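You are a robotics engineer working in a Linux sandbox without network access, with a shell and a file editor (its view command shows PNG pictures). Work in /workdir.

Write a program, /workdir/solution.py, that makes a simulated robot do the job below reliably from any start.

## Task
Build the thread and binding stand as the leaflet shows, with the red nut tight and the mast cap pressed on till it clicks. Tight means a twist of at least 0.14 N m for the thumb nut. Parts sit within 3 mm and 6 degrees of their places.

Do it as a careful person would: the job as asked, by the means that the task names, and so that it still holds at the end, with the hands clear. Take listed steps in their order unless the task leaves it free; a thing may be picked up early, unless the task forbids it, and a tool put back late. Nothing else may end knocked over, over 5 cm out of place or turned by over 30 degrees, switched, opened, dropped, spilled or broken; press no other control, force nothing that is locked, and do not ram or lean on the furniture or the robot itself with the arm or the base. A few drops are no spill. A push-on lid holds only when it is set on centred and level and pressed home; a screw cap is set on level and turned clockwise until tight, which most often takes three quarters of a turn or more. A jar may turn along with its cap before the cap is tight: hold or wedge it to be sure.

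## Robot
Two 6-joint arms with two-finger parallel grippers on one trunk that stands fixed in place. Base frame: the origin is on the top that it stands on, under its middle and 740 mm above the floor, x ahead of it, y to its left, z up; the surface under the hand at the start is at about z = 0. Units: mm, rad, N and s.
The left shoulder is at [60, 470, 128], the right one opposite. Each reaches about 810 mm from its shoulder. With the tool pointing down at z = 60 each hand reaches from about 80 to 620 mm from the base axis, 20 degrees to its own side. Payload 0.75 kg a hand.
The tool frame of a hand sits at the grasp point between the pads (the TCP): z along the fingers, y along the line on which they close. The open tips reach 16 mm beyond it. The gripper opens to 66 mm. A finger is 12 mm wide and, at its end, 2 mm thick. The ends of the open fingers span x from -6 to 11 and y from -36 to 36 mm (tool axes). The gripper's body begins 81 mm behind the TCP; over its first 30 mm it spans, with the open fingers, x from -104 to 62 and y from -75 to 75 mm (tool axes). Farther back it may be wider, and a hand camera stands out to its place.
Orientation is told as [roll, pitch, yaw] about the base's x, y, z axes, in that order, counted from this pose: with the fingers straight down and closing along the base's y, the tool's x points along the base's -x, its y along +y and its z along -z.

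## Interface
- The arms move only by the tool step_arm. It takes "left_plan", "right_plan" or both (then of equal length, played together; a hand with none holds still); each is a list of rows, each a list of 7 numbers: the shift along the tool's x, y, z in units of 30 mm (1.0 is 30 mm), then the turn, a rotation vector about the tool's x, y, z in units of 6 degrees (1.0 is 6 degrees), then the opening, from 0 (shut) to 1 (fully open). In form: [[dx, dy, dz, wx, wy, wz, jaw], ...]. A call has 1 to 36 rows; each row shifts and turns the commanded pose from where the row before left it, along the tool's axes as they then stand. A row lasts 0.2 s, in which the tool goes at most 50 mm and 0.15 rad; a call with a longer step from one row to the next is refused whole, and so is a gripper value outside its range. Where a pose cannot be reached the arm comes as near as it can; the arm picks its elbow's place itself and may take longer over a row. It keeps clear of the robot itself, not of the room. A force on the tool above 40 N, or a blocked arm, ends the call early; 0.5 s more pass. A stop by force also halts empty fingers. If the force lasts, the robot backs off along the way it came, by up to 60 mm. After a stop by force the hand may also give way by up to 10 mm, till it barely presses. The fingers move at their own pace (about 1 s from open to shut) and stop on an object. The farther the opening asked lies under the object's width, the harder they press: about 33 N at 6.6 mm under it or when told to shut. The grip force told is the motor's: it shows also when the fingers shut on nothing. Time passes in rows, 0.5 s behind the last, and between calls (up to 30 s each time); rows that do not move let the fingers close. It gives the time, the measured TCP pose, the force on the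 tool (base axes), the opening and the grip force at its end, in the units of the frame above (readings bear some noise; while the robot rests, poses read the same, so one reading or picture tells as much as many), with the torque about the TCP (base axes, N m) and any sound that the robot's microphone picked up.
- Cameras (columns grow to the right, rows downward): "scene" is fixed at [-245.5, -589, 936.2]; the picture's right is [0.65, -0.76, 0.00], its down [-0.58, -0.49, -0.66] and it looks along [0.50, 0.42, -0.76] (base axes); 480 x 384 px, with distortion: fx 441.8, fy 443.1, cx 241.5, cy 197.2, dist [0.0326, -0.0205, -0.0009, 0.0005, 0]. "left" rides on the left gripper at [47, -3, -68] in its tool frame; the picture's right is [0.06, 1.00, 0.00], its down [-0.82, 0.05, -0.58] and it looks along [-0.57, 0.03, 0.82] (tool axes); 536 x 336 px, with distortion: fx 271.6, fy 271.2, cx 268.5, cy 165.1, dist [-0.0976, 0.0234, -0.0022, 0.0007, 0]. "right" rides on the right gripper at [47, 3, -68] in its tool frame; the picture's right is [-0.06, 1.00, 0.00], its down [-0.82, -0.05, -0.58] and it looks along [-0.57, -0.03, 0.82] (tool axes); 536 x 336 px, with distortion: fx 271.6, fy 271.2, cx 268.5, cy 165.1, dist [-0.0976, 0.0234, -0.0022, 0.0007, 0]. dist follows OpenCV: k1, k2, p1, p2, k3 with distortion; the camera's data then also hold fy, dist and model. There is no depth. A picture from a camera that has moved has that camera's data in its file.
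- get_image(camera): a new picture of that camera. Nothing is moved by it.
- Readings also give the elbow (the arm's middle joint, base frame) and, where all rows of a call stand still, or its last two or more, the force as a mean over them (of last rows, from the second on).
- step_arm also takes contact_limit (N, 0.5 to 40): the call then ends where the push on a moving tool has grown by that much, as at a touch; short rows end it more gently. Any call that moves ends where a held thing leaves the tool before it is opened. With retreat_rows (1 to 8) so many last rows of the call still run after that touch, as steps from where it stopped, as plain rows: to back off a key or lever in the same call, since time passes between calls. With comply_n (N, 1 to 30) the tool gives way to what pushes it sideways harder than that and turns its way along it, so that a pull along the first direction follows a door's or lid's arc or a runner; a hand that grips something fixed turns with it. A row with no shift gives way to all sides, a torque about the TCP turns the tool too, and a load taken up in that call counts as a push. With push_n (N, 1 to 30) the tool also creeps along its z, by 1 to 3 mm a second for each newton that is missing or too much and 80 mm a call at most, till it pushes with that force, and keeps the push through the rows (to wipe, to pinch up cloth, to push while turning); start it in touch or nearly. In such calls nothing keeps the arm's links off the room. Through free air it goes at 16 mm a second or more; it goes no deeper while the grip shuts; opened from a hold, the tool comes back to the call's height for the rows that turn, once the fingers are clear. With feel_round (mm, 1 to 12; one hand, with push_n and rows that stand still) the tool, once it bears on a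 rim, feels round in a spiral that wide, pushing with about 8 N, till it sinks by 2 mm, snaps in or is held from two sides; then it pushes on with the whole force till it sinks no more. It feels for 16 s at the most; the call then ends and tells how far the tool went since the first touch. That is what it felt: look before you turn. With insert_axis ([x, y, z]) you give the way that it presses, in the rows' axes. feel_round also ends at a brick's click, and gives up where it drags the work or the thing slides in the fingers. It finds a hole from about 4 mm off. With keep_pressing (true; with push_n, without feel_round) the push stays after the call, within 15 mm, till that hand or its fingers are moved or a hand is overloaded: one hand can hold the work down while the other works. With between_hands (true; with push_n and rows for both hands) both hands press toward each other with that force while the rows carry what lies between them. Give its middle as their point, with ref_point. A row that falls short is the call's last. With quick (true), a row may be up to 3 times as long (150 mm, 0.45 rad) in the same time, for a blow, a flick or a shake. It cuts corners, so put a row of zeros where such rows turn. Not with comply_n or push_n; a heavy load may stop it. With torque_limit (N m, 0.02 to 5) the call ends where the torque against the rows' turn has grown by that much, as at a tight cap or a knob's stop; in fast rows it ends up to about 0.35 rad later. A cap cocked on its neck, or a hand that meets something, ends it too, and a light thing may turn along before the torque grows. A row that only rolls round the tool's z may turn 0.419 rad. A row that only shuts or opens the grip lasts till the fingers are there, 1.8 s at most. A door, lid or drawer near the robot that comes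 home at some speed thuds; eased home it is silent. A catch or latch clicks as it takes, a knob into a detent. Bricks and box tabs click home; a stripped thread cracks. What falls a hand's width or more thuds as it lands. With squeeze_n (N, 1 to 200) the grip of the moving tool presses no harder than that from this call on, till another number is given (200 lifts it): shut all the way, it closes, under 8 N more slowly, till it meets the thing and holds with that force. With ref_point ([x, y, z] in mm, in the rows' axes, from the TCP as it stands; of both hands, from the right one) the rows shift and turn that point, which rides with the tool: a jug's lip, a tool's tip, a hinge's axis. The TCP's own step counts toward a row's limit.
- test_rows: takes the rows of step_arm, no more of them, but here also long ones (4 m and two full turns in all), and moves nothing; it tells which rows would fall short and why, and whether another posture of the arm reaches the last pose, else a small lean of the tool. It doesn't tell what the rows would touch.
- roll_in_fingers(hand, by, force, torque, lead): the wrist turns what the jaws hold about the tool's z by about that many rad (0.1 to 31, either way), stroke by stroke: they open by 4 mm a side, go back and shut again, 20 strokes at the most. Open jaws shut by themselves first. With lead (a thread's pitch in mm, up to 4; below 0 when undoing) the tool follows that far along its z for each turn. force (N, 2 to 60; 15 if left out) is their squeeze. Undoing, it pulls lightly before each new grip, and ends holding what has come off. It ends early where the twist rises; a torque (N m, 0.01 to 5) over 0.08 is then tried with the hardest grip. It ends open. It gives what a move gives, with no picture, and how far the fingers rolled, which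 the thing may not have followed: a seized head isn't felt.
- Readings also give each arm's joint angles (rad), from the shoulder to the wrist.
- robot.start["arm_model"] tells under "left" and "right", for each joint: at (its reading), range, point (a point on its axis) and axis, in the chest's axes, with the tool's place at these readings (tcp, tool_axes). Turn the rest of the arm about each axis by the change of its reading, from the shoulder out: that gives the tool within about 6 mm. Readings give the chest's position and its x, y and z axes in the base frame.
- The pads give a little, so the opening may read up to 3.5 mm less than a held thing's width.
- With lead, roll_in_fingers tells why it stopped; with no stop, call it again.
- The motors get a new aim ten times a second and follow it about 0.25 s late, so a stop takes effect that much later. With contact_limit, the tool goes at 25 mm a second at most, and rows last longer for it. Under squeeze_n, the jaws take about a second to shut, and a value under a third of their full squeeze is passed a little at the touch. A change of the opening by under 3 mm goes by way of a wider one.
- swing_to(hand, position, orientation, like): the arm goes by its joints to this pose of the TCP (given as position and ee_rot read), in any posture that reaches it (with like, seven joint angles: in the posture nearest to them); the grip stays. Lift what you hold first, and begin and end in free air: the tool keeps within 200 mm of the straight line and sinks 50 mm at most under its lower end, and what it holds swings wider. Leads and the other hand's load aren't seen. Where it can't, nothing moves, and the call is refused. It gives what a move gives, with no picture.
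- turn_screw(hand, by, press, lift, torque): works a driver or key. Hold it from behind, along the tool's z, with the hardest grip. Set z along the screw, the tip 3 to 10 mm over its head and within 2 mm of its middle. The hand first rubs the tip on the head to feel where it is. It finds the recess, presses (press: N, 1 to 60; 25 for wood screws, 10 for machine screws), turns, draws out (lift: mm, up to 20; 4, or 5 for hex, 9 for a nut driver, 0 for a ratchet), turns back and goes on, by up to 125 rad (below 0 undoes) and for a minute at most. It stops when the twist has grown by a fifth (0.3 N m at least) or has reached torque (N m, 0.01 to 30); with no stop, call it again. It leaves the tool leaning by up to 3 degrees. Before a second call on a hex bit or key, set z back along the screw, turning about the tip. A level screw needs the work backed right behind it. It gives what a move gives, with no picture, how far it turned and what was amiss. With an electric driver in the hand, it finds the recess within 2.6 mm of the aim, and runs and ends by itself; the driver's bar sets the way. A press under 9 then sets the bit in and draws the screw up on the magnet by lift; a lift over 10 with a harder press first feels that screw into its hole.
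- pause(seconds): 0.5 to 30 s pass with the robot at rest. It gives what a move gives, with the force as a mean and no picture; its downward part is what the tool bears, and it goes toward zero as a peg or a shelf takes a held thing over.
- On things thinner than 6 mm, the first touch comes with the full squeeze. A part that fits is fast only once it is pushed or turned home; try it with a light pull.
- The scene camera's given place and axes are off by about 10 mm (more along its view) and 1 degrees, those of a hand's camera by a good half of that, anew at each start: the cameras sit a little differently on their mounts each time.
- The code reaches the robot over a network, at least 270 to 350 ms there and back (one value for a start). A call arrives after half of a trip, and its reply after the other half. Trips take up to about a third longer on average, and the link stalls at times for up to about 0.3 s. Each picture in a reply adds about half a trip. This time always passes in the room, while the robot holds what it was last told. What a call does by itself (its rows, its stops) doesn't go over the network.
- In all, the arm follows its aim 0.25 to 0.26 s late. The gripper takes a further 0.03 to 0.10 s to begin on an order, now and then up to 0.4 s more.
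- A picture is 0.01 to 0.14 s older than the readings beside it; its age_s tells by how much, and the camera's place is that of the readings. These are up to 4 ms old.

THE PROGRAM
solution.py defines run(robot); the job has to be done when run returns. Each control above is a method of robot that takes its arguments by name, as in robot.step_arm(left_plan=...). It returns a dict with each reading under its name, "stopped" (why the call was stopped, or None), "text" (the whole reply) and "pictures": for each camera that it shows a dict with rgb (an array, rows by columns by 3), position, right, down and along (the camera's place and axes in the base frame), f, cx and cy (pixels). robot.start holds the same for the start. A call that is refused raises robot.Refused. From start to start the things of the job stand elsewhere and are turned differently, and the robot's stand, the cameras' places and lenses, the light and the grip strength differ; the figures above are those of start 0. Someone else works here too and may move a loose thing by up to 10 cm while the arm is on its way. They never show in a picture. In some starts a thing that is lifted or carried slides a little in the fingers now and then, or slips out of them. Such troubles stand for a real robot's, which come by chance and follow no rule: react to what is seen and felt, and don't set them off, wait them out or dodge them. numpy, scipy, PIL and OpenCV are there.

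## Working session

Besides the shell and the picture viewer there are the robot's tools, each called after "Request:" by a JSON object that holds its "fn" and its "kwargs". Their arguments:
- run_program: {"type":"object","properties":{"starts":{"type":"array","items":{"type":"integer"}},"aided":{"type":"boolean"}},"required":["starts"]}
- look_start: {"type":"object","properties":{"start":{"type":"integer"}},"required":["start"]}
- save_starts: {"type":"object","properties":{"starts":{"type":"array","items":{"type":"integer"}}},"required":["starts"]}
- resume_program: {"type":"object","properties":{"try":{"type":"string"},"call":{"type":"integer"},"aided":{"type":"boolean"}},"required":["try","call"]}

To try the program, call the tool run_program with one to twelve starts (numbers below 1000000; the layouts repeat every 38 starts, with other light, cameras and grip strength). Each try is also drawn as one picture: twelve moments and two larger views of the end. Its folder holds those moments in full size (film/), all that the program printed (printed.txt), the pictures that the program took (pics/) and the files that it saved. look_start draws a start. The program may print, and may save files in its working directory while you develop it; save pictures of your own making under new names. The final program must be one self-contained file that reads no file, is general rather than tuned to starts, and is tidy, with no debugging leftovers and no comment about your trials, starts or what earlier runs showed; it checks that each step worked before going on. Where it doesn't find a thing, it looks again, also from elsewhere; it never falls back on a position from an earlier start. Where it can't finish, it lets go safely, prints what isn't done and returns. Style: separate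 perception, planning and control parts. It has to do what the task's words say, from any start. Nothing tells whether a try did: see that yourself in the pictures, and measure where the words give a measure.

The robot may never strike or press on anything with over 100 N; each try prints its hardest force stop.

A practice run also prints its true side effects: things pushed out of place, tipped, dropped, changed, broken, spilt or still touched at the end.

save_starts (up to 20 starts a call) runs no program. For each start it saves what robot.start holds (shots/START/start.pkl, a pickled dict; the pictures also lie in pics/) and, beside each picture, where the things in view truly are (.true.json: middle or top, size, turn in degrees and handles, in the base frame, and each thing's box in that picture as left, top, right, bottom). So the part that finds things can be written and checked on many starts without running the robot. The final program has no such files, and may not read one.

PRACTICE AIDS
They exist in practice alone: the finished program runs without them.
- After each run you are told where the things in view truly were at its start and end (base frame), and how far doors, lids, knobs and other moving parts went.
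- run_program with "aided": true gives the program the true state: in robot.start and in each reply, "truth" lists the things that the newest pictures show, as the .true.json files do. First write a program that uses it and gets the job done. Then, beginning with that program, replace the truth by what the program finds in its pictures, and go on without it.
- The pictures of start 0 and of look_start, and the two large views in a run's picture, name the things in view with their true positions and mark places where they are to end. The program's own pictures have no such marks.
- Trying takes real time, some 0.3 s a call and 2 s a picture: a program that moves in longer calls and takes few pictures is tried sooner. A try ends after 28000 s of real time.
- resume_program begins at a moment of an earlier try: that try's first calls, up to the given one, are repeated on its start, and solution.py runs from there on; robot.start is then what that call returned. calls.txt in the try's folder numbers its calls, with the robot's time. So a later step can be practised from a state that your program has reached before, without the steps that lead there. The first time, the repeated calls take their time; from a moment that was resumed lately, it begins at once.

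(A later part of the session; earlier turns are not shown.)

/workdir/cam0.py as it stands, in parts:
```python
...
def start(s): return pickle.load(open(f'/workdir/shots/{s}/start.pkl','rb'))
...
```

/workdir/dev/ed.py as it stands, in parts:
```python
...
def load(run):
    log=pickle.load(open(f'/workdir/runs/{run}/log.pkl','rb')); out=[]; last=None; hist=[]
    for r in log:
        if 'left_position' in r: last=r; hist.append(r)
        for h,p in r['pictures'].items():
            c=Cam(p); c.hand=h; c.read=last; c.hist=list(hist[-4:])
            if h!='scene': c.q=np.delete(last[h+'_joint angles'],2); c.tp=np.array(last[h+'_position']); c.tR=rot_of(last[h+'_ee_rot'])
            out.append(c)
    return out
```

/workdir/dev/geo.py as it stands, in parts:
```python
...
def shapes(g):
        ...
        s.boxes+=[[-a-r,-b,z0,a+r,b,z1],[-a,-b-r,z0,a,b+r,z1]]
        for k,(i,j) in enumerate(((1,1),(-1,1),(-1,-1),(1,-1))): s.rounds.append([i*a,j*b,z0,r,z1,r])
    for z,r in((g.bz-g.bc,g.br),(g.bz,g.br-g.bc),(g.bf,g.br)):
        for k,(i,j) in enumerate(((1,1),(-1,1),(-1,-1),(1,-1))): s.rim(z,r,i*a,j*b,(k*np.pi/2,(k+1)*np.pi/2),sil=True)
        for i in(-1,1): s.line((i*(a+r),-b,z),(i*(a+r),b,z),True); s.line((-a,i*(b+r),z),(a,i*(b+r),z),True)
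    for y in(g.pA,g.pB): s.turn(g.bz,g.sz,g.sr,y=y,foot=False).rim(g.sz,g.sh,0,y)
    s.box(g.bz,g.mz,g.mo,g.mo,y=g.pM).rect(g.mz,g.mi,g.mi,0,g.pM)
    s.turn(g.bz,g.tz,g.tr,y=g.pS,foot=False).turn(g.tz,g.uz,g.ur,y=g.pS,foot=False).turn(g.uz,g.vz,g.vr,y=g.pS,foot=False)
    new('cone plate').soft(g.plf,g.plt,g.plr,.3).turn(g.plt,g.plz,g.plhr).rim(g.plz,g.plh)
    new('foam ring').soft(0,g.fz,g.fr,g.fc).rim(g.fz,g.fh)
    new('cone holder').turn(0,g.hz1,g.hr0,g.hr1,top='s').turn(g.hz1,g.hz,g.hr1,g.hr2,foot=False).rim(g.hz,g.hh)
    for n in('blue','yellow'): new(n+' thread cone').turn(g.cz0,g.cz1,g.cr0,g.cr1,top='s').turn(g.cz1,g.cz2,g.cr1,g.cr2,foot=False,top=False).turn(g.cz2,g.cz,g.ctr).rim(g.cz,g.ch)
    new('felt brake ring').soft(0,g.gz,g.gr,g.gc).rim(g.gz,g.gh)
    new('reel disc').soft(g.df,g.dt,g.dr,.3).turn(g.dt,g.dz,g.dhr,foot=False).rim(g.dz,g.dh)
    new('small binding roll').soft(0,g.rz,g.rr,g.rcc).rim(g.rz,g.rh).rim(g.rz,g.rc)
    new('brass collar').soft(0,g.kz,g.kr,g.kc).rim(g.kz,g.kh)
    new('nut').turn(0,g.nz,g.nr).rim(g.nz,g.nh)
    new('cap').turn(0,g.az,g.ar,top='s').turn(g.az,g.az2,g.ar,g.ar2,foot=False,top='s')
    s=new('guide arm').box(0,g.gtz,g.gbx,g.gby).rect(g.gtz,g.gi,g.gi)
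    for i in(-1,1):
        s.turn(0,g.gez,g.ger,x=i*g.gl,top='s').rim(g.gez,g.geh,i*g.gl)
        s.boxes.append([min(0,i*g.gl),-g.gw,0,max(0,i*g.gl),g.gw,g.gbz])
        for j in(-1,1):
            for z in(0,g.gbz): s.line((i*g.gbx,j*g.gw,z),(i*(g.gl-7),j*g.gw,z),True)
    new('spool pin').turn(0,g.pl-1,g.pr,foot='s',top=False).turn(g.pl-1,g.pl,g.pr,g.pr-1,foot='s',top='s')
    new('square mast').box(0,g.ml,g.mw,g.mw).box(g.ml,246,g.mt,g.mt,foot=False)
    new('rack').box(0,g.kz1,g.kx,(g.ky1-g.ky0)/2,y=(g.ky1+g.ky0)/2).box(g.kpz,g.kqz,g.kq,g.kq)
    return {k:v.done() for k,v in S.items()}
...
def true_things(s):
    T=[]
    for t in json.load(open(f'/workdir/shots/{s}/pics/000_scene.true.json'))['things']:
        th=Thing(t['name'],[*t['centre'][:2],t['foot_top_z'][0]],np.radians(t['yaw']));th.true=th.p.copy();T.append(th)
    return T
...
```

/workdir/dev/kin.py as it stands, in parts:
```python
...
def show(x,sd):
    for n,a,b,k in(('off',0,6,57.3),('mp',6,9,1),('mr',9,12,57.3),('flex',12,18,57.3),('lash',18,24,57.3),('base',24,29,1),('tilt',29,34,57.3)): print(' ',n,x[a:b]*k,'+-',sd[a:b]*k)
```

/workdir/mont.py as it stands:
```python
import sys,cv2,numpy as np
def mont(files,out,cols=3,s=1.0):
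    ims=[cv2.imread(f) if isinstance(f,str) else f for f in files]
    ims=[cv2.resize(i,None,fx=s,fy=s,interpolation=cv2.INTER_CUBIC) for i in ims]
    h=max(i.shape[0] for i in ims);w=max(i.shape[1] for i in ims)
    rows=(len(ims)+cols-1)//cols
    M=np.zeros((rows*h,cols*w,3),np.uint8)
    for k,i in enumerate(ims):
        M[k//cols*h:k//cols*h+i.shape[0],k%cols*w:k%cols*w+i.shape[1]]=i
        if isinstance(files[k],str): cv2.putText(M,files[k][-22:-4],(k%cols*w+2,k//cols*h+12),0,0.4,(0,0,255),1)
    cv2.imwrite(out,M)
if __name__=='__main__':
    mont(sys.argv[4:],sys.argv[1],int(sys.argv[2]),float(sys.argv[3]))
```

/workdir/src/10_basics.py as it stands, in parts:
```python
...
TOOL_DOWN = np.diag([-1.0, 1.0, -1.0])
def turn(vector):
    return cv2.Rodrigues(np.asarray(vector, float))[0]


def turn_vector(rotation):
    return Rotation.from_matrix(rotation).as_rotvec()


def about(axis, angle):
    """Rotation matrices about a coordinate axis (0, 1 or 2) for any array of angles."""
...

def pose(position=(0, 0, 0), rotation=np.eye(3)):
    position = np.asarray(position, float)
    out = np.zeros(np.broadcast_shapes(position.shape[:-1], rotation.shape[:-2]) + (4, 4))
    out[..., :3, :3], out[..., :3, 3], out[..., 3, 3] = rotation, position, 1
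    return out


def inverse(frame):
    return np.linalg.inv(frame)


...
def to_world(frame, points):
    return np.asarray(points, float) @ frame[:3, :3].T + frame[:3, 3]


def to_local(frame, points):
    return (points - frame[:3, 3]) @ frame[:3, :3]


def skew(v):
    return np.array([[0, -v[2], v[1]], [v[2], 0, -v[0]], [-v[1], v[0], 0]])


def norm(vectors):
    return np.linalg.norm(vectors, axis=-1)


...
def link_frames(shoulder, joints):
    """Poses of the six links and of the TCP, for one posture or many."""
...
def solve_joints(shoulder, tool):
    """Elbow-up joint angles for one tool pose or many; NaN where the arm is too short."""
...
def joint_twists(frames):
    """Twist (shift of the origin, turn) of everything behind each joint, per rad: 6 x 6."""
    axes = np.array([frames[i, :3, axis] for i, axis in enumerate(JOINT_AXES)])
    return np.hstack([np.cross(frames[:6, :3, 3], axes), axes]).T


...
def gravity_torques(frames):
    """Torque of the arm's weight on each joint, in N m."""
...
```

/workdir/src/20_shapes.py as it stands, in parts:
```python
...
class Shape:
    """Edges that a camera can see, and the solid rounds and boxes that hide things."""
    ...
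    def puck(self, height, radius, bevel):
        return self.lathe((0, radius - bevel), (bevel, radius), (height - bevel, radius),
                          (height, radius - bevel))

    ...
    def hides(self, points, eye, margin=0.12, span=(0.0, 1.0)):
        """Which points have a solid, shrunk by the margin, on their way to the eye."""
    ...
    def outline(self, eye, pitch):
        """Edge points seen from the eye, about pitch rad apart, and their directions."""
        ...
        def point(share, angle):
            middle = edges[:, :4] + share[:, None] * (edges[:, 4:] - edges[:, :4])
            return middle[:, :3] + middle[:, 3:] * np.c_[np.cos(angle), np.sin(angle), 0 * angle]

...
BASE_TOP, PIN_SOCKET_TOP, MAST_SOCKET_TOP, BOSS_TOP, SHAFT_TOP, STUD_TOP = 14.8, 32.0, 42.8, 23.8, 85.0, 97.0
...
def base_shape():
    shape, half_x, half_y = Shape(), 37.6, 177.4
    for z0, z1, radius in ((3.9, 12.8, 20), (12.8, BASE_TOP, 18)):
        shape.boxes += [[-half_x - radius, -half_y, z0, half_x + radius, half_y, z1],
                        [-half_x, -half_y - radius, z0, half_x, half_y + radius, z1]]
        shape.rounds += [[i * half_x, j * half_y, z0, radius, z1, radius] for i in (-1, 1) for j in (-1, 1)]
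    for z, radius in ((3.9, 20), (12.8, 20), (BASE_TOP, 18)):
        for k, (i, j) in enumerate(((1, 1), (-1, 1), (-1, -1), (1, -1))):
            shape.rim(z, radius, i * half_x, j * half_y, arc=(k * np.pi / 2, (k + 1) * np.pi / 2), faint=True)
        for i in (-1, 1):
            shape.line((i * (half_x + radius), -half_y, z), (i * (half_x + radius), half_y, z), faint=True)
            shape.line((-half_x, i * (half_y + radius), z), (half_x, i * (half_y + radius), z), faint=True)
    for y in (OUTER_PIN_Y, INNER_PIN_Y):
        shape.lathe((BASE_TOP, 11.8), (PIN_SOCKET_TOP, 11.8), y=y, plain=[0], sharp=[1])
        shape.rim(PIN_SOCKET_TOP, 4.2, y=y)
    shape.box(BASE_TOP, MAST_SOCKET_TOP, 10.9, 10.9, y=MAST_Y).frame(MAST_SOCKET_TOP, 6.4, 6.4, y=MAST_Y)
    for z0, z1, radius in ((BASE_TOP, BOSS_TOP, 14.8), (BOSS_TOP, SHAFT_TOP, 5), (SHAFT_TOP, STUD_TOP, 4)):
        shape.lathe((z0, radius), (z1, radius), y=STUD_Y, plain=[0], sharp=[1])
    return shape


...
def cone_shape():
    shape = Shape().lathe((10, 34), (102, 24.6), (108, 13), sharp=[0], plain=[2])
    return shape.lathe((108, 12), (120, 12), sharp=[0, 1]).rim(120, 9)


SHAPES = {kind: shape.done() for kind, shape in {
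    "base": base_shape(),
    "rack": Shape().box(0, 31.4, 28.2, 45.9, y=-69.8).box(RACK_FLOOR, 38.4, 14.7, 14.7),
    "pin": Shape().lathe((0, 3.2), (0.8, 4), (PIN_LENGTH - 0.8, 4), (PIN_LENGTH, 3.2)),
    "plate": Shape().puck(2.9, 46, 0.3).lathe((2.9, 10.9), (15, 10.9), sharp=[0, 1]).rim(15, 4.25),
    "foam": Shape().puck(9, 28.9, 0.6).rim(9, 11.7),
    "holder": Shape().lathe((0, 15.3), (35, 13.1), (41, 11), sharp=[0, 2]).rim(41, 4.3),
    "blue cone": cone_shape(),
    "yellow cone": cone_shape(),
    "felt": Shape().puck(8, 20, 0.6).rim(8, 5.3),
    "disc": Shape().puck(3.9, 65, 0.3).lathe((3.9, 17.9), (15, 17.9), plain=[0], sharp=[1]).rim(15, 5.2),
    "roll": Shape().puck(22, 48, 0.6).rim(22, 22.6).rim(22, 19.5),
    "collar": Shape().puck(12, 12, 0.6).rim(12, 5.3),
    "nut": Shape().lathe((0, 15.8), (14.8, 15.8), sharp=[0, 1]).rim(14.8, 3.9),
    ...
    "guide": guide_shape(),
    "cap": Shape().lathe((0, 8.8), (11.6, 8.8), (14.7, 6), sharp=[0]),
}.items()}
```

```bash
cd /workdir && python - <<'E'
import re
p='src/20_shapes.py';s=open(p).read()
s=s.replace("Shape(), 37.6, 177.4","Shape(), 37.4, 177.2").replace("((3.9, 12.8, 20), (12.8, BASE_TOP, 18))","((3.9, 14, 20.2), (14, BASE_TOP, 19.4))").replace("((3.9, 20), (12.8, 20), (BASE_TOP, 18))","((3.9, 20.2), (14, 20.2), (BASE_TOP, 19.4))")
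s=s.replace("(108, 13)","(108, 16)").replace("puck(8, 20, 0.6)","puck(8, 20, 0.9)").replace("puck(22, 48, 0.6)","puck(22, 48, 1.3)").replace("puck(12, 12, 0.6)","puck(12, 12, 0.9)").replace("(14.7, 6)","(14.7, 7.4)").replace("PIN_SOCKET_TOP, 4.2","PIN_SOCKET_TOP, 4.1")
open(p,'w').write(s)
E
cat > src/30_camera.py <<'E'


# ======================================================================================
# Perception 1: pictures, and fitting a shape's edges to them
# ======================================================================================

class Picture:
    """A picture with its lens. `pose` is the camera's best known pose, `told` the robot's own figure."""

    def __init__(self, camera, data):
        self.camera = camera
        self.focal = np.array([data["f"], data.get("fy", data["f"])])
        self.middle = np.array([data["cx"], data["cy"]])
        self.lens = np.array(data.get("dist", np.zeros(5)), float)
        axes = Rotation.from_matrix(np.array([data["right"], data["down"], data["along"]], float).T)
        self.told = self.pose = pose(data["position"], axes.as_matrix())
        self.image = cv2.GaussianBlur(np.asarray(data["rgb"], np.float32), (0, 0), 0.6)
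        self.size = np.array(self.image.shape[1::-1])
        self.blocked = np.zeros(self.image.shape[:2], np.uint8)
        bright = self.image.reshape(-1, 3)[::7]
        bright = bright[bright.min(axis=1) >= np.percentile(bright.min(axis=1), 70)]
        self.image *= 200 / np.maximum(np.median(bright, axis=0), 60)
        smooth = cv2.GaussianBlur(self.image, (0, 0), 0.9)
        across, down = (cv2.Sobel(smooth, -1, i, 1 - i) / 8 for i in (1, 0))
        self.structure = np.stack([(a * b).mean(axis=2) for a, b in
                                   ((across, across), (across, down), (down, down))], axis=-1)

    @property
    def eye(self):
        return self.pose[:3, 3]

    def pixels(self, local):
        depth = np.maximum(local[..., 2], 5)
        x, y = np.clip(local[..., 0] / depth, -1.6, 1.6), np.clip(local[..., 1] / depth, -1.2, 1.2)
        k1, k2, p1, p2, k3 = self.lens
        r2 = x * x + y * y
        gain = 1 + r2 * (k1 + r2 * (k2 + r2 * k3))
        return self.middle + self.focal * np.stack([x * gain + 2 * p1 * x * y + p2 * (r2 + 2 * x * x),
                                                    y * gain + p1 * (r2 + 2 * y * y) + 2 * p2 * x * y], axis=-1)

    def project(self, points):
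        return self.pixels(to_local(self.pose, points))

    def slopes(self, points):
        """Pixels, and their change per mm along the base axes: (n, 2) and (n, 2, 3)."""
        pixels = self.project(points)
        return pixels, np.stack([(self.project(points + 0.01 * axis) - pixels) * 100 for axis in np.eye(3)], axis=-1)

    def at_height(self, pixels, z):
        """Where the pixels' rays meet a level plane; NaN for rays that do not."""
        matrix = np.array([[self.focal[0], 0, self.middle[0]], [0, self.focal[1], self.middle[1]], [0, 0, 1]])
        flat = cv2.undistortPoints(np.array(pixels, float).reshape(-1, 1, 2), matrix, self.lens)[:, 0]
        rays = np.c_[flat, np.ones(len(flat))] @ self.pose[:3, :3].T
        reach = (z - self.eye[2]) / np.where(np.abs(rays[:, 2]) < 1e-6, np.nan, rays[:, 2])
        return self.eye + rays * np.where(reach > 0, reach, np.nan)[:, None]

    def shows(self, pixels, border=4):
        inside = ((pixels >= border) & (pixels <= self.size - 1 - border)).all(axis=-1)
        columns, rows = np.rint(pixels[inside]).astype(int).T
        inside[inside] = self.blocked[rows, columns] == 0
        return inside

    def silhouette(self, shape, frame):
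        mask = np.zeros_like(self.blocked)
        for hull in shape.hulls:
            local = to_local(self.pose, to_world(frame, hull))
            if local[:, 2].max() > 10:
                corners = np.rint(self.pixels(local) * 8).astype(np.int32)
                cv2.fillConvexPoly(mask, cv2.convexHull(corners), 1, shift=3)
        return mask

    def edge_quality(self, pixels, normals):
        """How well the picture has an edge across each normal; clutter counts as nothing."""
        spots = np.clip(np.rint(pixels).astype(int), 0, self.size - 1)
        xx, xy, yy = np.moveaxis(self.structure[spots[..., 1], spots[..., 0]], -1, 0)
        across = normals[..., 0] ** 2 * xx + 2 * normals[..., 0] * normals[..., 1] * xy + normals[..., 1] ** 2 * yy
        excess = np.sqrt(np.maximum(across, 0)) - 1.5 * np.sqrt(np.maximum(xx + yy - across, 0))
        return np.tanh(excess / 5) * (self.blocked[spots[..., 1], spots[..., 0]] == 0)

    def nearest_edges(self, pixels, normals, reach):
        """Offset along each normal to the best edge within reach, and its contrast per pixel."""
        steps = np.arange(-reach - 1, reach + 1.01, 0.5)
        profile = 0
        for side in (-0.8, 0, 0.8):
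            spots = (pixels + side * normals[:, ::-1] * (1, -1))[:, None] + steps[:, None] * normals[:, None]
            profile = profile + cv2.remap(self.image, spots.astype(np.float32), None, cv2.INTER_CUBIC,
                                          borderMode=cv2.BORDER_REPLICATE) / 3
        slope, steps = norm(profile[:, 2:] - profile[:, :-2]) / math.sqrt(3), steps[1:-1]
        peaks = (slope[:, 1:-1] >= slope[:, :-2]) & (slope[:, 1:-1] > slope[:, 2:])
        merit = peaks * np.sqrt(slope[:, 1:-1]) * np.exp(-0.5 * (steps[1:-1] / (0.6 * reach)) ** 2)
        rows, best = np.arange(len(pixels)), merit.argmax(axis=1) + 1
        before, peak, after = (slope[rows, best + i] for i in (-1, 0, 1))
        offsets = steps[best] + 0.25 * (before - after) / np.minimum(before - 2 * peak + after, -1e-6)
        found = merit.max(axis=1) > 0
        return np.where(found, offsets, 0), np.where(found, peak, 0)


class Fit:
    """Fits a shape to a picture's edges. `spread` is the covariance of its pose relative to the camera
    (shift of its origin, then turn, in base axes); `blockers` are (shape, pose) that may hide it."""

    def __init__(self, picture, shape, frame, spread, blockers=()):
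        self.picture, self.shape, self.start, self.spread = picture, shape, frame, spread
        self.blockers = [(solid, where) for solid, where in blockers if self.may_hide(solid, where)]
        self.change = np.zeros(6)
        self.support, self.surprise = 0.0, 0.0
        self.trace()

    @property
    def frame(self):
        return pose(self.start[:3, 3] + self.change[:3], turn(self.change[3:]) @ self.start[:3, :3])

    def may_hide(self, solid, where):
        sights = [to_world(frame, shape.centre) - self.picture.eye
                  for shape, frame in ((self.shape, self.start), (solid, where))]
        near, far = norm(sights[0]), norm(sights[1])
        apart = math.acos(np.clip(sights[0] @ sights[1] / near / far, -1, 1))
        return apart < 1.5 * (self.shape.radius / near + solid.radius / far) + 0.05

    def trace(self):
        """Works out which edge points should show."""
        picture, frame = self.picture, self.frame
        local, directions = self.shape.outline(to_local(frame, picture.eye), 2.5 / picture.focal[0])
        points = to_world(frame, local)
        seen = to_local(picture.pose, points)
        keep = (seen[:, 2] > 25) & picture.shows(picture.pixels(seen))
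        for solid, where in self.blockers:
            keep[keep] = ~solid.hides(to_local(where, points[keep]), to_local(where, picture.eye), margin=-0.5)
        self.share = keep.sum() / max(len(keep), 1)
        self.local, self.directions = local[keep], directions[keep]

    def linearise(self):
        """Pixels and normals of the edge points, and each pixel's change with the pose: (n, 2, 6)."""
        frame = self.frame
        points = to_world(frame, self.local)
        pixels, slopes = self.picture.slopes(points)
        tangents = np.einsum("nij,nj->ni", slopes, self.directions @ frame[:3, :3].T)
        normals = tangents[:, ::-1] * (-1, 1) / (norm(tangents)[:, None] + 1e-9)
        return pixels, normals, np.concatenate([slopes, np.cross((points - frame[:3, 3])[:, None], slopes)], axis=-1)

    def pixel_spread(self):
        rates = self.linearise()[2].mean(axis=0)
        return rates, rates @ self.spread @ rates.T + 0.25 * np.eye(2)

    def slide(self, shift):
        """Moves the shape so that its image slides by so many pixels."""
        rates, spread = self.pixel_spread()
        self.change = self.change + self.spread @ rates.T @ np.linalg.solve(spread, shift)
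        self.trace()

    def seek(self):
        """Slides the outline over the likely range to where it meets the edges best."""
        pixels, normals, _ = self.linearise()
        spread = self.pixel_spread()[1]
        reach = np.minimum(3.5 * np.sqrt(np.diag(spread)), 45)
        if reach.max() > 2.5:
            grid = np.stack(np.meshgrid(*(np.arange(-int(r), int(r) + 1, 1 + r // 16) for r in reach)), -1).reshape(-1, 2)
            unlikely = np.einsum("ni,ij,nj->n", grid, np.linalg.inv(spread), grid)
            every = max(1, len(pixels) // 120)
            quality = self.picture.edge_quality(pixels[::every] + grid[:, None], normals[::every]).mean(axis=1)
            self.slide(grid[np.argmax(quality - 0.012 * unlikely)].astype(float))

    def refine(self, reaches=(3, 2, 1.5)):
        """Gauss-Newton on the nearest edges. Leaves the measurement as `weight` and `pull`."""
        for reach in reaches:
            if len(self.local) < 10:
                return False
            pixels, normals, _ = self.linearise()
            offsets, contrast = self.picture.nearest_edges(pixels, normals, reach)
            targets = pixels + offsets[:, None] * normals
            trust = np.clip((contrast - 1.5) / 10, 0, 1) * 3 / reach ** 2
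            for _ in range(3):
                pixels, _, rates = self.linearise()
                misses = ((targets - pixels) * normals).sum(axis=1)
                rows = np.einsum("ni,nij->nj", normals, rates)
                weights = trust / (1 + (misses / (0.35 * reach)) ** 2)
                self.weight = rows.T @ (rows * weights[:, None])
                self.pull = rows.T @ (weights * (misses + rows @ self.change))
                self.change = self.spread @ np.linalg.solve(np.eye(6) + self.weight @ self.spread, self.pull)
            if reach > 2:
                self.trace()
        self.support = float(np.mean((np.abs(misses) < 0.9) & (contrast > 2.5)))
        self.surprise = float(self.change @ np.linalg.solve(self.spread + 1e-9 * np.eye(6), self.change))
        return True
E
cat > src/35_world.py <<'E'


# ======================================================================================
# Perception 2: one Kalman filter for the arms' reading errors and the poses of all things
# ======================================================================================

SHOULDERS = {"left": np.array([60.0, 470.0, 128.0]), "right": np.array([60.0, -470.0, 128.0])}


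def tool_reading(reply, side):
    return pose(reply[side + "_position"], Rotation.from_euler("xyz", reply[side + "_ee_rot"]).as_matrix() @ TOOL_DOWN)


def twist_at(point):
    """Carries a twist from the base's origin to a point."""
    return np.block([[np.eye(3), -skew(point)], [np.zeros((3, 3)), np.eye(3)]])


class Filter:
    def __init__(self):
        self.mean, self.spread = np.zeros(0), np.zeros((0, 0))

    def add(self, deviations):
        part = slice(len(self.mean), len(self.mean) + len(deviations))
        self.mean = np.pad(self.mean, (0, len(deviations)))
        self.spread = np.pad(self.spread, (0, len(deviations)))
        self.forget(part, deviations)
        return part

    def forget(self, part, deviations):
        self.spread[part, :] = self.spread[:, part] = 0
        self.loosen(part, deviations)

    def loosen(self, part, deviations):
        self.spread[part, part] += np.diag(np.square(deviations))

    def fade(self, part, kept, deviations):
        """Lets states drift back toward zero with the given standing deviations."""
        self.mean[part] *= kept
        self.spread[part, :] *= kept[:, None]
        self.spread[:, part] *= kept
        self.loosen(part, deviations * np.sqrt(1 - kept ** 2))

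    def measure(self, rates, weight, pull):
        """Takes in a measurement in information form; rates tell how the states change it."""
        cross = self.spread @ rates.T
        gain = cross @ np.linalg.inv(np.eye(len(weight)) + weight @ rates @ cross)
        self.mean = self.mean + gain @ pull
        self.spread = self.spread - gain @ weight @ cross.T
        self.spread = (self.spread + self.spread.T) / 2


class Body:
    """Something with a pose that hangs, with six error states, on a parent (None: the table)."""

    def __init__(self, states, parent, local, deviations):
        self.states, self.part = states, states.add(deviations)
        self.parent, self.anchor = parent, local

    def hang(self, parent, local, deviations):
        self.parent, self.anchor = parent, local
        self.states.mean[self.part] = 0
        self.states.forget(self.part, deviations)

    def pass_to(self, parent, deviations):
        """Changes the parent where the body stands, and keeps what is known about it."""
        where, rates = self.pose, self.rates()
        self.parent, self.anchor = parent, (where if parent is None else inverse(parent.pose) @ where)
        self.states.mean[self.part] = 0
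        change = np.eye(len(self.states.mean))
        change[self.part] = np.linalg.solve(self.rates()[:, self.part], rates - (parent.rates() if parent else 0))
        self.states.spread = change @ self.states.spread @ change.T
        self.states.loosen(self.part, deviations)

    @property
    def local(self):
        error = self.states.mean[self.part]
        return self.anchor @ pose(error[:3], turn(error[3:]))

    @property
    def pose(self):
        return self.parent.pose @ self.local if self.parent else self.local

    @property
    def position(self):
        return self.pose[:3, 3]

    def rates(self):
        """Twist of the body per unit of each state."""
        rates = self.parent.rates() if self.parent else np.zeros((6, len(self.states.mean)))
        where = self.pose
        axes = where[:3, :3] @ turn(-self.states.mean[self.part][3:])
        rates[:, self.part] = twist_at(-where[:3, 3]) @ np.kron(np.eye(2), axes)
        return rates


class ArmModel:
    """Where an arm truly is: its readings plus joint offsets, flex under weight, play and a shifted foot."""

    OFFSETS = np.array([0.015, 0.015, 0.015, 0.035, 0.035, 0.035])
    FLEX = np.array([1e-4, 0.002, 0.003, 0.008, 0.008, 0.008])
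    PLAY = np.array([0.0007, 0.0007, 0.001, 0.002, 0.002, 0.002])

    def __init__(self, states, side, reply):
        self.states, self.side = states, side
        self.offsets, self.flex, self.play = (states.add(d) for d in (self.OFFSETS, self.FLEX, self.PLAY))
        self.foot = states.add([6, 6, 4])
        self.reading = solve_joints(SHOULDERS[side], tool_reading(reply, side))
        self.load = self.torques(self.reading)
        self.cache = (None, None)
        self.mount = inverse(tool_reading(reply, side)) @ Picture(side, reply["pictures"][side]).told
        self.camera = Body(states, self, self.mount, [5, 5, 6, 0.012, 0.012, 0.012])
        self.opening = reply[side + "_opening"]

    def torques(self, joints):
        return gravity_torques(link_frames(SHOULDERS[self.side], joints))

    def read(self, tool):
        joints = solve_joints(SHOULDERS[self.side], tool)
        if np.isfinite(joints).all():
            moved = np.abs(joints - self.reading)
            self.states.fade(self.play, np.exp(-moved / 0.3 - moved.max() / 1.5), self.PLAY)
            self.reading, self.load = joints, self.torques(joints)

    def errors(self, load):
        mean = self.states.mean
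        return mean[self.offsets] + mean[self.play] + mean[self.flex] * load

    @property
    def joints(self):
        return self.reading + self.errors(self.load)

    @property
    def shoulder(self):
        return SHOULDERS[self.side] + self.states.mean[self.foot]

    @property
    def frames(self):
        shoulder, joints = self.shoulder, self.joints
        key = (*shoulder, *joints)
        if key != self.cache[0]:
            self.cache = (key, link_frames(shoulder, joints))
        return self.cache[1]

    @property
    def pose(self):
        return self.frames[6]

    def rates(self):
        rates, twists = np.zeros((6, len(self.states.mean))), joint_twists(self.frames)
        rates[:, self.offsets] = rates[:, self.play] = twists
        rates[:, self.flex] = twists * self.load
        rates[:3, self.foot] = np.eye(3)
        return rates

    def reading_for(self, joints):
        """The joint readings at which the arm truly stands in this posture."""
        return joints - self.errors(self.torques(joints))
E
cat > dev/lib.py <<'E'
import glob,pickle,json,sys,time
sys.path.insert(0,'/workdir')
for f in sorted(glob.glob('/workdir/src/[0-9]*.py')): exec(compile(open(f).read(),f,'exec'))
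from mont import mont
np.set_printoptions(precision=2,suppress=True,linewidth=200)
KIND={'spool pin':'pin','cone plate':'plate','foam ring':'foam','cone holder':'holder','blue thread cone':'blue cone','yellow thread cone':'yellow cone','felt brake ring':'felt','reel disc':'disc','small binding roll':'roll','brass collar':'collar','square mast':'mast','guide arm':'guide'}
def truth(s): return [(KIND[t['name']],np.array([*t['centre'][:2],t['foot_top_z'][0]]),np.radians(t['yaw']+90)) for t in json.load(open(f'/workdir/shots/{s%38}/pics/000_scene.true.json'))['things']]
def load(run): return pickle.load(open(f'/workdir/runs/{run}/log.pkl','rb'))
def overlay(pic,fits,k=2):
    im=cv2.resize(np.clip(pic.image,0,255).astype(np.uint8)[...,::-1],None,fx=k,fy=k,interpolation=cv2.INTER_CUBIC)
    for c in cv2.findContours(pic.blocked,cv2.RETR_LIST,cv2.CHAIN_APPROX_NONE)[0]: cv2.polylines(im,[c*k],True,(0,200,0))
    for f,ok,label in fits:
        if not len(f.local): continue
        U=pic.project(to_world(f.frame,f.local))
        for u in U: cv2.circle(im,tuple(((u+.5)*k*16-8).astype(int)),9,(255,0,255) if ok else (0,0,255),-1,cv2.LINE_AA,4)
        cv2.putText(im,label,tuple((U.mean(0)*k+[8,-8]).astype(int)),0,.4,(255,0,0),1)
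    return im
E
cat > t.py <<'E'
exec(open('/workdir/dev/lib.py').read())
def process(run,s,show=False):
    log=load(run); S=Filter(); arms={h:ArmModel(S,h,log[0]) for h in SHOULDERS}
    things=[(k,Body(S,None,pose(p,about(2,y)),[.4,.4,.02,1e-4,1e-4,.02])) for k,p,y in truth(s)]
    out=[];ims=[]
    pics=[]
    for r in log:
        if 'left_opening' in r and 'right_opening' in r: last=r
        for h,d in r['pictures'].items():
            if h!='scene': pics.append((h,d,last[h+'_opening']))
    for rep in range(2):
      if rep:
        for a in arms.values():
            S.forget(a.offsets,a.OFFSETS*.3);S.forget(a.flex,a.FLEX);S.forget(a.foot,[3]*3);S.forget(a.camera.part,[3,3,3,.005,.005,.005])
      for h,d,op in pics:
        pic=Picture(h,d); a=arms[h]; a.read(pic.told@inverse(a.mount))
        g=pic.image.max(2); dark=(cv2.GaussianBlur(g,(0,0),2)<95).astype(np.uint8); n,lab=cv2.connectedComponents(dark)
        m=np.isin(lab,[l for l in(lab[-30,5],lab[-30,-5],lab[-8,60],lab[-8,-60],lab[220,10],lab[220,-10]) if l]).astype(np.uint8); m[:85]=0
        pic.blocked=cv2.dilate(m,np.ones((9,9),np.uint8)); F=[]
        for k,b in sorted(things,key=lambda t:-SHAPES[t[0]].radius*(t[0] not in('pin','mast'))):
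            pic.pose=a.camera.pose; T=b.pose
            if norm(T[:3,3]-pic.eye)>650: continue
            J=twist_at(T[:3,3])@(b.rates()-a.camera.rates())
            d_=norm(T[:3,3]-pic.eye); v=(T[:3,3]-pic.eye)/d_; fl=np.zeros((6,6)); fl[:3,:3]=(.05+.0006*d_)**2*np.eye(3)+(.006*d_)**2*np.outer(v,v); fl[3:,3:]=np.eye(3)*.006**2
            f=Fit(pic,SHAPES[k],T,J@S.spread@J.T+fl,[(SHAPES[k2],b2.pose) for k2,b2 in things if b2 is not b])
            if len(f.local)<20 or f.share<.4: continue
            f.seek(); ok=f.refine() and f.support>.5 and f.surprise<25
            if ok:
                A=np.linalg.inv(np.eye(6)+f.weight@fl); S.measure(J,A@f.weight,A@f.pull)
            F.append((f,ok,'%s %.2f %.0f'%(k[:4],f.support,f.surprise)))
            if rep: out.append(dict(kind=k,ok=ok,support=f.support,surprise=f.surprise,dist=d_,n=len(f.local),pic=len(ims),frame=inverse(pic.pose)@f.frame))
        if rep and show: 
            ims.append(overlay(pic,F,1))
        elif rep: ims.append(0)
    return S,arms,pics,out,ims
if __name__=='__main__':
    R={}
    for run in sorted(glob.glob('runs/008_*')+glob.glob('runs/007_*')):
        run=run[5:]; s=int(run.split('start')[1]); t=time.time()
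        S,arms,pics,out,ims=process(run,s)
        print(run,round(time.time()-t,1),'ok',sum(o['ok'] for o in out),'/',len(out),'surprise',np.median([o['surprise'] for o in out if o['ok']]).round(1))
        for h,a in arms.items(): print('   ',h[0],np.degrees(S.mean[a.offsets]),np.degrees(S.mean[a.flex][1:]),S.mean[a.foot],a.camera.local[:3,3],np.sqrt(np.diag(S.spread))[a.camera.part][:3])
        R[run]=dict(out=out,mount={h:a.camera.local for h,a in arms.items()},told={h:a.mount for h,a in arms.items()},cov={h:S.spread[a.camera.part,a.camera.part] for h,a in arms.items()},pics=pics)
    pickle.dump(R,open('dev/cal.pkl','wb'))
E
OMP_NUM_THREADS=1 python t.py
```

```text
007_start1 12.5 ok 122 / 122 surprise 0.7
    l [-0.05 -0.2  -0.09  0.02 -0.67 -2.84] [ 0.07 -0.06 -0.01 -0.09  0.01] [-4.87  0.56 -2.5 ] [ 35.97  -0.66 -58.93] [0.52 0.88 1.09]
    r [ 0.18 -0.    0.13 -0.39  0.29  2.11] [-0.   -0.    0.55 -0.02  0.  ] [ 1.97 -1.06  1.17] [ 49.22   8.86 -73.33] [0.56 0.63 0.81]
007_start15 13.6 ok 114 / 114 surprise 0.5
    l [-0.03 -0.37 -0.24 -0.39  0.65  3.14] [ 0.11  0.12  0.14 -0.31 -0.  ] [ 3.04  0.21 -1.55] [ 52.99   1.33 -74.44] [0.52 0.81 1.1 ]
    r [ 0.7   0.16 -0.2  -1.68 -1.52 -1.21] [-0.   -0.04 -0.34 -0.44  0.  ] [-5.02  0.74 -2.06] [ 44.06   4.21 -75.53] [0.67 0.58 0.84]
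007_start27 13.8 ok 135 / 135 surprise 0.4
    l [-0.48  0.26 -0.3   1.76 -2.16 -1.69] [-0.02 -0.02 -0.01 -0.01 -0.  ] [-9.25 -0.28 -0.97] [ 49.52  -0.46 -66.89] [0.59 0.83 1.08]
    r [-0.48 -0.15 -0.52  1.33  0.95  3.2 ] [ 0.06  0.1   0.05 -0.15 -0.  ] [ 1.04 -1.19 -0.56] [ 47.82   3.51 -70.08] [0.5  0.54 0.71]
007_start29 11.1 ok 113 / 113 surprise 0.7
    l [ 0.24  0.43 -0.12 -0.67 -0.09  3.01] [-0.03  0.02  0.06 -0.16  0.  ] [1.1  1.92 0.68] [ 47.46  -1.23 -73.02] [0.6  0.84 1.07]
    r [-0.92  0.14 -0.04  2.94  0.52 -1.75] [-0.01 -0.08  0.3  -0.52 -0.  ] [ 0.01 -2.44 -2.51] [ 49.43   1.41 -69.82] [0.51 0.57 0.76]
008_start10 12.5 ok 116 / 116 surprise 0.5
    l [ 0.92 -0.23  1.01 -2.84  0.39 -1.08] [ 0.05  0.11 -0.01 -0.2   0.01] [5.01 2.21 6.27] [ 51.79  -3.64 -84.8 ] [0.65 0.89 1.44]
    r [-0.88 -0.43  0.21  2.26  1.49 -0.29] [ 0.04 -0.02 -0.   -0.06  0.01] [ 4.93 -0.7   0.49] [ 55.97  -0.76 -77.1 ] [0.59 0.87 1.41]
008_start13 12.9 ok 114 / 114 surprise 0.3
    l [ 0.03  0.19 -0.02 -0.11 -1.07  0.4 ] [-0.03 -0.03 -0.02 -0.34 -0.  ] [-2.99 -0.08 -2.26] [ 50.46   3.33 -73.8 ] [0.63 0.84 1.42]
    r [-0.37  0.05  0.09  1.44 -1.26  0.86] [-0.   -0.03 -0.04 -0.08 -0.02] [-3.24 -1.12 -0.85] [ 52.45   4.23 -74.86] [0.62 0.85 1.5 ]
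008_start14 13.3 ok 111 / 112 surprise 0.6
    l [-0.19 -0.59  0.11 -0.6  -1.56 -0.44] [ 0.19  0.28  0.67 -0.58  0.  ] [-1.88  1.82 -0.13] [ 43.96   3.36 -75.52] [0.64 0.88 1.51]
    r [ 0.54 -0.23  0.16 -1.47  0.55 -1.46] [0.   0.03 0.07 0.12 0.  ] [ 2.85 -0.88  1.94] [ 50.     6.85 -77.68] [0.65 0.87 1.53]
008_start2 14.4 ok 123 / 124 surprise 0.3
    l [ 0.07 -0.51  0.17 -0.25  0.88  1.81] [ 0.07  0.03  0.01 -0.38  0.  ] [ 4.19  0.77 -1.93] [ 43.64  -5.   -71.94] [0.58 0.89 1.37]
    r [-0.06 -0.12  0.35  0.41  1.03 -0.76] [ 0.04  0.01 -0.08 -0.45 -0.  ] [ 3.75 -0.58 -0.51] [ 49.69  -0.46 -70.48] [0.57 0.86 1.41]
008_start20 13.6 ok 113 / 113 surprise 0.3
    l [ 0.33  0.52 -0.19 -1.29  0.91  0.64] [-0.02 -0.01 -0.08 -0.22  0.  ] [ 2.44  1.51 -0.63] [ 48.19  -3.02 -77.92] [0.64 0.86 1.49]
    r [-0.82 -0.14 -0.02  3.   -1.49 -0.89] [ 0.01  0.11 -0.03  0.14  0.  ] [-3.05 -3.85  2.89] [ 46.22   1.47 -71.15] [0.61 0.87 1.49]
008_start24 14.2 ok 113 / 113 surprise 0.3
    l [-1.61  0.56 -0.33  5.2  -1.49  0.9 ] [-0.01 -0.05 -0.03 -0.1   0.  ] [-7.4  -2.52 -2.1 ] [ 43.8   -6.15 -72.99] [0.62 0.89 1.46]
    r [-0.26  0.1  -0.26  0.73 -0.22 -0.98] [-0.   -0.1  -0.03 -0.18  0.  ] [-4.76 -1.73 -1.97] [ 41.97   4.4  -73.99] [0.59 0.84 1.4 ]
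008_start3 13.3 ok 111 / 112 surprise 0.5
    l [0.12 0.03 0.26 0.07 1.39 0.07] [ 0.    0.03  0.02 -0.11  0.  ] [4.29 0.17 1.85] [ 51.43  -3.35 -68.01] [0.66 0.88 1.54]
    r [-0.96 -0.15 -0.09  3.18  1.27  0.72] [-0.   -0.04 -0.01 -0.4   0.  ] [ 4.91 -3.5  -1.71] [ 55.01   2.08 -75.37] [0.74 0.9  1.53]
008_start30 12.8 ok 109 / 109 surprise 0.6
    l [-0.06  0.66 -0.09  0.16  0.26 -0.04] [-0.06 -0.03  0.02 -0.05 -0.  ] [-1.96  0.81  0.67] [ 47.52  -2.18 -69.65] [0.62 0.84 1.4 ]
    r [ 0.76  0.53  0.07 -1.79  0.31 -1.24] [-0.04 -0.03 -0.07 -0.24 -0.  ] [ 2.01 -0.01 -0.45] [ 38.26   1.13 -61.28] [0.65 0.93 1.49]
008_start34 12.6 ok 114 / 114 surprise 0.3
    l [ 0.54  0.09  0.14 -1.77  1.7  -0.52] [-0.01  0.03 -0.07 -0.31 -0.  ] [6.06 1.84 0.47] [ 48.06  -2.35 -69.7 ] [0.61 0.86 1.39]
    r [ 0.86  0.37 -0.04 -2.74  0.28  2.08] [-0.05  0.   -0.01 -0.13  0.  ] [1.77 2.54 0.18] [ 41.65   6.51 -68.92] [0.63 0.92 1.42]
008_start37 11.8 ok 109 / 111 surprise 0.2
    l [ 0.13  0.15  0.01 -0.32 -0.14  2.4 ] [-0.01  0.02 -0.05 -0.19 -0.  ] [-0.7  -0.23 -0.63] [ 42.48  -0.17 -72.32] [0.62 0.9  1.44]
    r [-0.35 -0.14  0.46  1.09  0.05  6.5 ] [ 0.   -0.07 -0.   -0.14 -0.  ] [ 1.8  -2.   -0.13] [ 49.88   2.14 -75.65] [0.65 0.85 1.43]
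008_start6 13.5 ok 118 / 118 surprise 0.4
    l [-0.4   0.18  0.33  1.48 -1.59 -0.85] [-0.02  0.03 -0.05 -0.29  0.  ] [-2.58 -0.28 -0.79] [ 37.53  -3.73 -65.94] [0.63 0.89 1.45]
    r [ 0.4   0.09 -0.17 -1.19  1.26 -0.74] [ 0.01 -0.09  0.02 -0.08  0.  ] [ 1.3  -0.42 -1.  ] [ 50.07   7.95 -72.14] [0.64 0.9  1.52]
008_start9 13.8 ok 122 / 124 surprise 0.2
    l [ 1.1  -0.32  0.39 -2.83  2.18 -0.5 ] [ 0.01 -0.02 -0.07 -0.26  0.  ] [ 9.45  1.03 -1.78] [ 51.23  -0.91 -71.11] [0.55 0.81 1.36]
    r [ 0.03  0.15  0.21  0.08 -1.2   3.47] [-0.02 -0.02 -0.14 -0.1  -0.01] [-3.43  1.02  0.29] [ 44.82   9.03 -74.75] [0.66 0.9  1.45]
```

```bash
cd /workdir && cat > t.py <<'E'
exec(open('/workdir/dev/lib.py').read())
R=pickle.load(open('dev/cal.pkl','rb'))
ims=[]
for run,h in(('008_start2','left'),('008_start14','right')):
    P=[p for p in R[run]['pics'] if p[0]==h]
    for i in(6,10):
        im=(255*(P[i][1]['rgb'][...,::-1]/255.)**.6).astype(np.uint8); print(P[i][2])
        im=cv2.resize(im,None,fx=1.6,fy=1.6,interpolation=cv2.INTER_CUBIC); ims.append(im)
    print(R[run]['mount'][h][:3,3])
mont(ims,'v/a.png',2,1)
E
python t.py
```

```text
66.0
16.0
[ 43.64  -5.   -71.94]
65.9
16.9
[ 50.     6.85 -77.68]
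```

View /workdir/v/a.png

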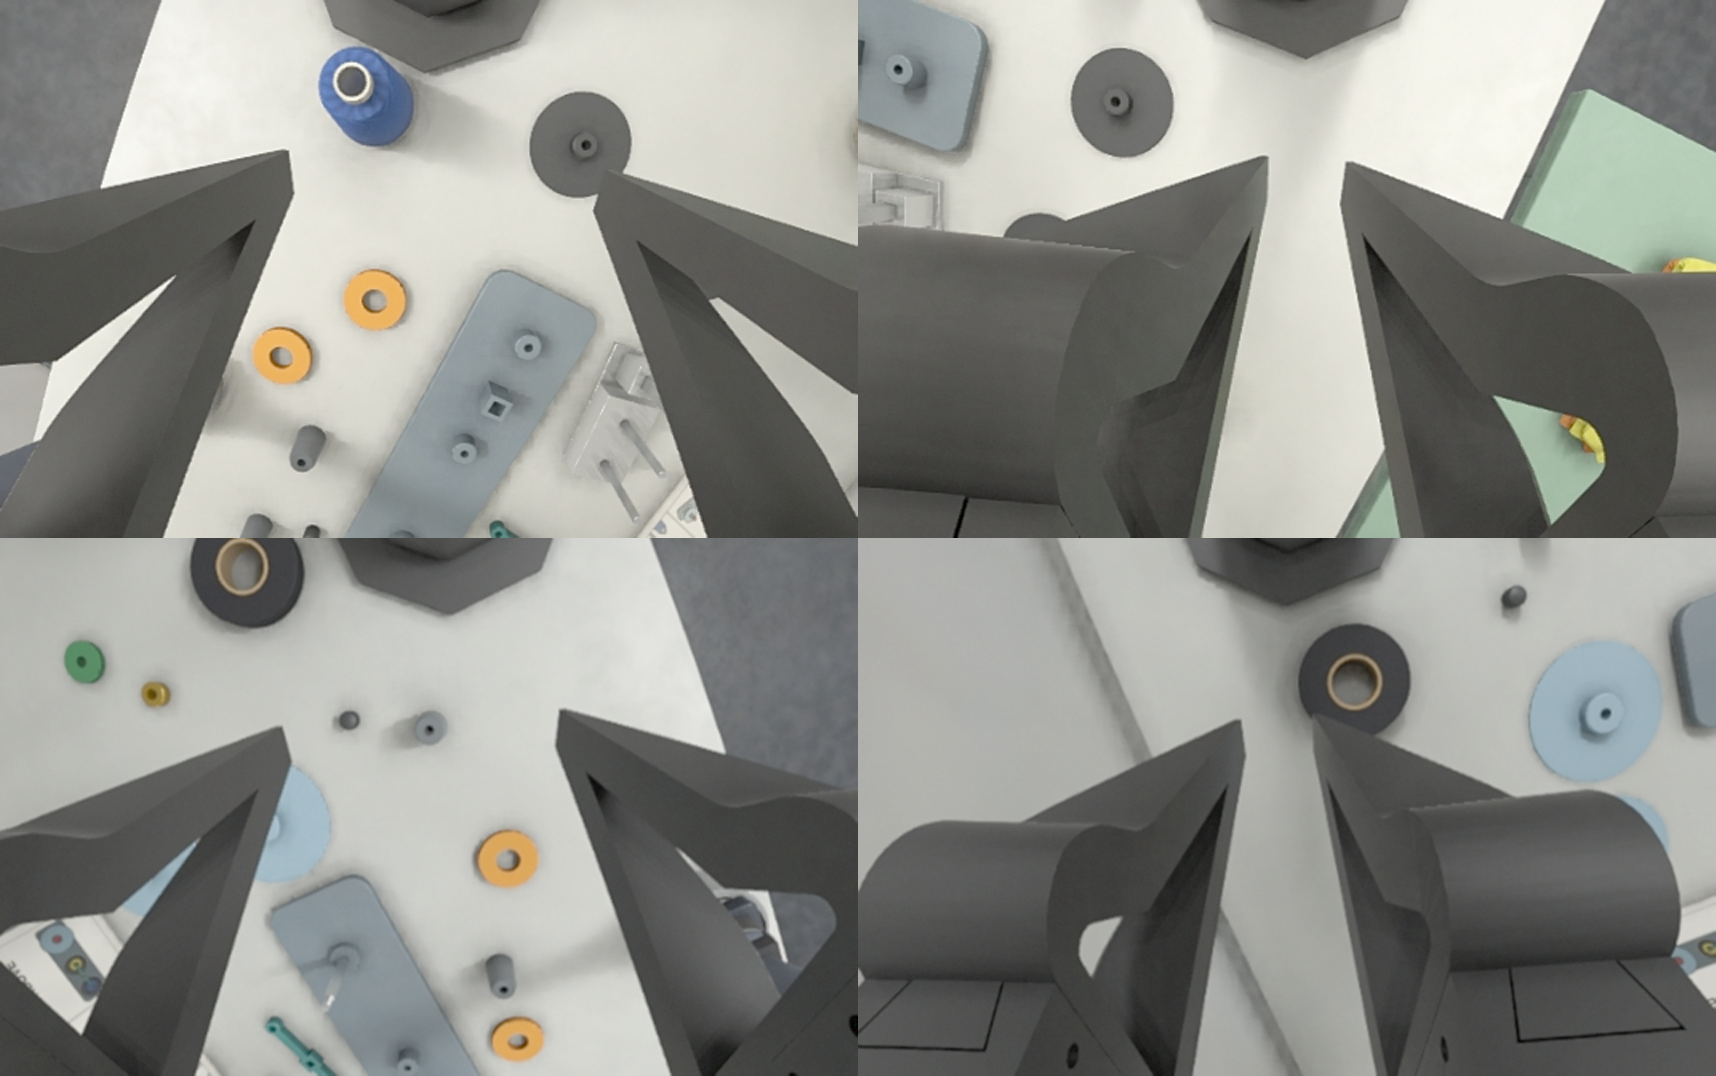

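```bash
cd /workdir && cat > t.py <<'E'
exec(open('/workdir/dev/lib.py').read())
from scipy.optimize import least_squares
R=pickle.load(open('dev/cal.pkl','rb'))
obs=[(('008_start2','left',6),(0,0),{-1:dict(a=[(283,150),(0,210)],b=[(288,152),(294,190)],c=[(294,190),(165,535)]),1:dict(a=[(612,171),(857,247)],b=[(606,171),(594,210)],c=[(594,210),(707,535)])}),
(('008_start2','left',10),(858,0),{-1:dict(a=[(1264,156),(1068,218)],b=[(1268,158),(1268,198)],c=[(1268,198),(1205,535)],d=[(1130,251),(858,225)]),1:dict(a=[(1354,162),(1630,270)],b=[(1346,162),(1340,203)],c=[(1340,203),(1399,535)],d=[(1570,274),(1715,273)])}),
(('008_start14','right',6),(0,538),{-1:dict(a=[(277,727),(0,830)],b=[(283,728),(291,763)],c=[(291,763),(195,1073)]),1:dict(a=[(567,710),(815,795)],b=[(560,710),(556,746)],c=[(556,746),(670,1073)])}),
(('008_start14','right',10),(858,538),{-1:dict(a=[(1237,720),(1020,822)],b=[(1241,721),(1245,755)],c=[(1245,755),(1195,1073)],d=[(950,820),(1090,824)]),1:dict(a=[(1320,716),(1510,797)],b=[(1313,716),(1314,750)],c=[(1314,750),(1374,1073)],d=[(1420,808),(1580,791)])})]
X0=np.array([[7.5,1.5,13],[15,15,-25],[7.5,0,13],[-1,0,13],[-1,0,13],[-12,2,-35],[25,5,-45],[25,25,-45]],float)
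def rays(pic,uv):
    K=np.array([[pic.focal[0],0,pic.middle[0]],[0,pic.focal[1],pic.middle[1]],[0,0,1]]); f=cv2.undistortPoints(np.array(uv,float).reshape(-1,1,2),K,pic.lens)[:,0]; return np.c_[f,np.ones(len(f))]
D=[]
for (run,h,i),o,d in obs:
    P=[p for p in R[run]['pics'] if p[0]==h][i]; pic=Picture(h,P[1])
    for sg in d:
        for k,uv in d[sg].items(): D.append((R[run]['mount'][h],P[2],sg,'abcd'.index(k),rays(pic,(np.array(uv)-o+.5)/1.6-.5)))
def res(x):
    X=x.reshape(-1,3); r=[]
    for M,op,sg,k,ry in D:
        L=to_local(M,(X[2*k:2*k+2]+[0,op/2,0])*[1,sg,1]); n=np.cross(L[0],L[1]); r+=list(ry@n/norm(n[:2])*271)
    return np.r_[r,(X-X0).ravel()/8,(X[3]-X[4])*10,(X[0]-X[2])[[0,2]]*3]
s=least_squares(res,X0.ravel()); X=s.x.reshape(-1,3); print(X,np.abs(s.fun[:56]).mean())
# refine on all
cams=[(run,h) for run in R for h in SHOULDERS]
PICS={c:[(Picture(p[0],p[1]),p[2]) for i,p in enumerate([p for p in R[c[0]]['pics'] if p[0]==c[1]]) if p[2]<60 and p[2]>8 or i in(3,6)] for c in cams}
dm={c:np.zeros(6) for c in cams}; T=np.linspace(.1,.9,12)[:,None]; bias=0
def mount(c): return R[c[0]]['mount'][c[1]]@pose(dm[c][:3],turn(dm[c][3:]))
def pts(X,op): return np.vstack([(X[2*k]*(1-T)+X[2*k+1]*T+[0,op/2,0])*[1,sg,1] for sg in(-1,1) for k in range(3)])
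def tang(X): return np.vstack([np.tile((X[2*k+1]-X[2*k])*[1,sg,1],(12,1)) for sg in(-1,1) for k in range(3)])
for reach in(8,8,5,4,3,2,2):
    N=18+6*len(cams); H=np.zeros((N,N)); b=np.zeros(N); rr=[]
    for ci,c in enumerate(cams):
        sl=slice(18+6*ci,24+6*ci); W=np.linalg.inv(R[c[0]]['cov'][c[1]]*1.5); H[sl,sl]+=W; b[sl]-=W@dm[c]
        for pic,op in PICS[c]:
            op=np.round(op/3.3)*3.3 if False else op
            pic.pose=mount(c); P=pts(X,op); u,sl2=pic.slopes(P); t=np.einsum('nij,nj->ni',sl2,tang(X)); n=t[:,::-1]*(-1,1)/norm(t)[:,None]
            ok=pic.shows(u); off,g=pic.nearest_edges(u,n,reach); w=ok*np.clip(g/15,0,1)/(1+(off/(.35*reach))**2)*3/reach**2; rr+=list(off[ok&(g>10)])
            gr=np.einsum('ni,nij->nj',n,sl2); J=np.zeros((len(P),N))
            for j in range(18):
                Y=X.copy(); Y.ravel()[j]+=1; J[:,j]=((pts(Y,op)-P)*gr).sum(1)
            gl=gr@pic.pose[:3,:3]; J[:,sl]=-np.c_[gl,np.cross(to_local(pic.pose,P),gl)]
            H+=J.T@(J*w[:,None]); b+=J.T@(w*off)
    H[:18,:18]+=np.eye(18)/4
    d=np.linalg.solve(H,b); X.ravel()[:18]+=d[:18]
    for ci,c in enumerate(cams): dm[c]+=d[18+6*ci:24+6*ci]
    print(reach,np.median(np.abs(rr)),np.percentile(np.abs(rr),90))
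print(X); A=np.array(list(dm.values())); print(A.mean(0)*[1,1,1,57,57,57],A.std(0)*[1,1,1,57,57,57])
M=np.array([np.r_[mount(c)[:3,3]-R[c[0]]['told'][c[1]][:3,3],57.3*turn_vector(mount(c)[:3,:3]@R[c[0]]['told'][c[1]][:3,:3].T)] for c in cams]); print(M.mean(0),M.std(0))
E
OMP_NUM_THREADS=1 python t.py
```

```text
[[  9.07   0.63  15.03]
 [ 16.65  17.94 -23.35]
 [  9.07   0.37  15.04]
 [ -0.97   0.28  16.15]
 [ -0.97   0.27  16.15]
 [-18.3    4.88 -32.48]
 [ 21.74   2.67 -40.94]
 [ 17.89  19.26 -34.49]] 3.0610574338244385
8 2.1774231493473053 5.242086961865425
8 0.46297381073236465 1.9406595129519701
5 0.20168203115463257 0.612124054133892
4 0.14717865735292435 0.40720606297254575
3 0.13143201172351837 0.362024411559105
2 0.12332826107740402 0.34014613926410675
2 0.11785883456468582 0.32694714367389677
[[  8.51   1.15  15.15]
 [ 16.12  18.34 -23.27]
 [  9.01  -0.02  14.43]
 [ -1.12  -0.1   14.32]
 [ -0.67  -0.25  15.99]
 [-18.27   4.68 -32.52]
 [ 21.74   2.67 -40.94]
 [ 17.89  19.26 -34.49]]
[-0.52 -0.03  0.08 -0.01  0.03 -0.01] [0.94 0.96 1.42 0.05 0.19 0.28]
[ 0.21  0.68 -3.5  -0.03 -0.13 -0.03] [4.83 2.83 5.48 0.35 0.34 0.29]
```

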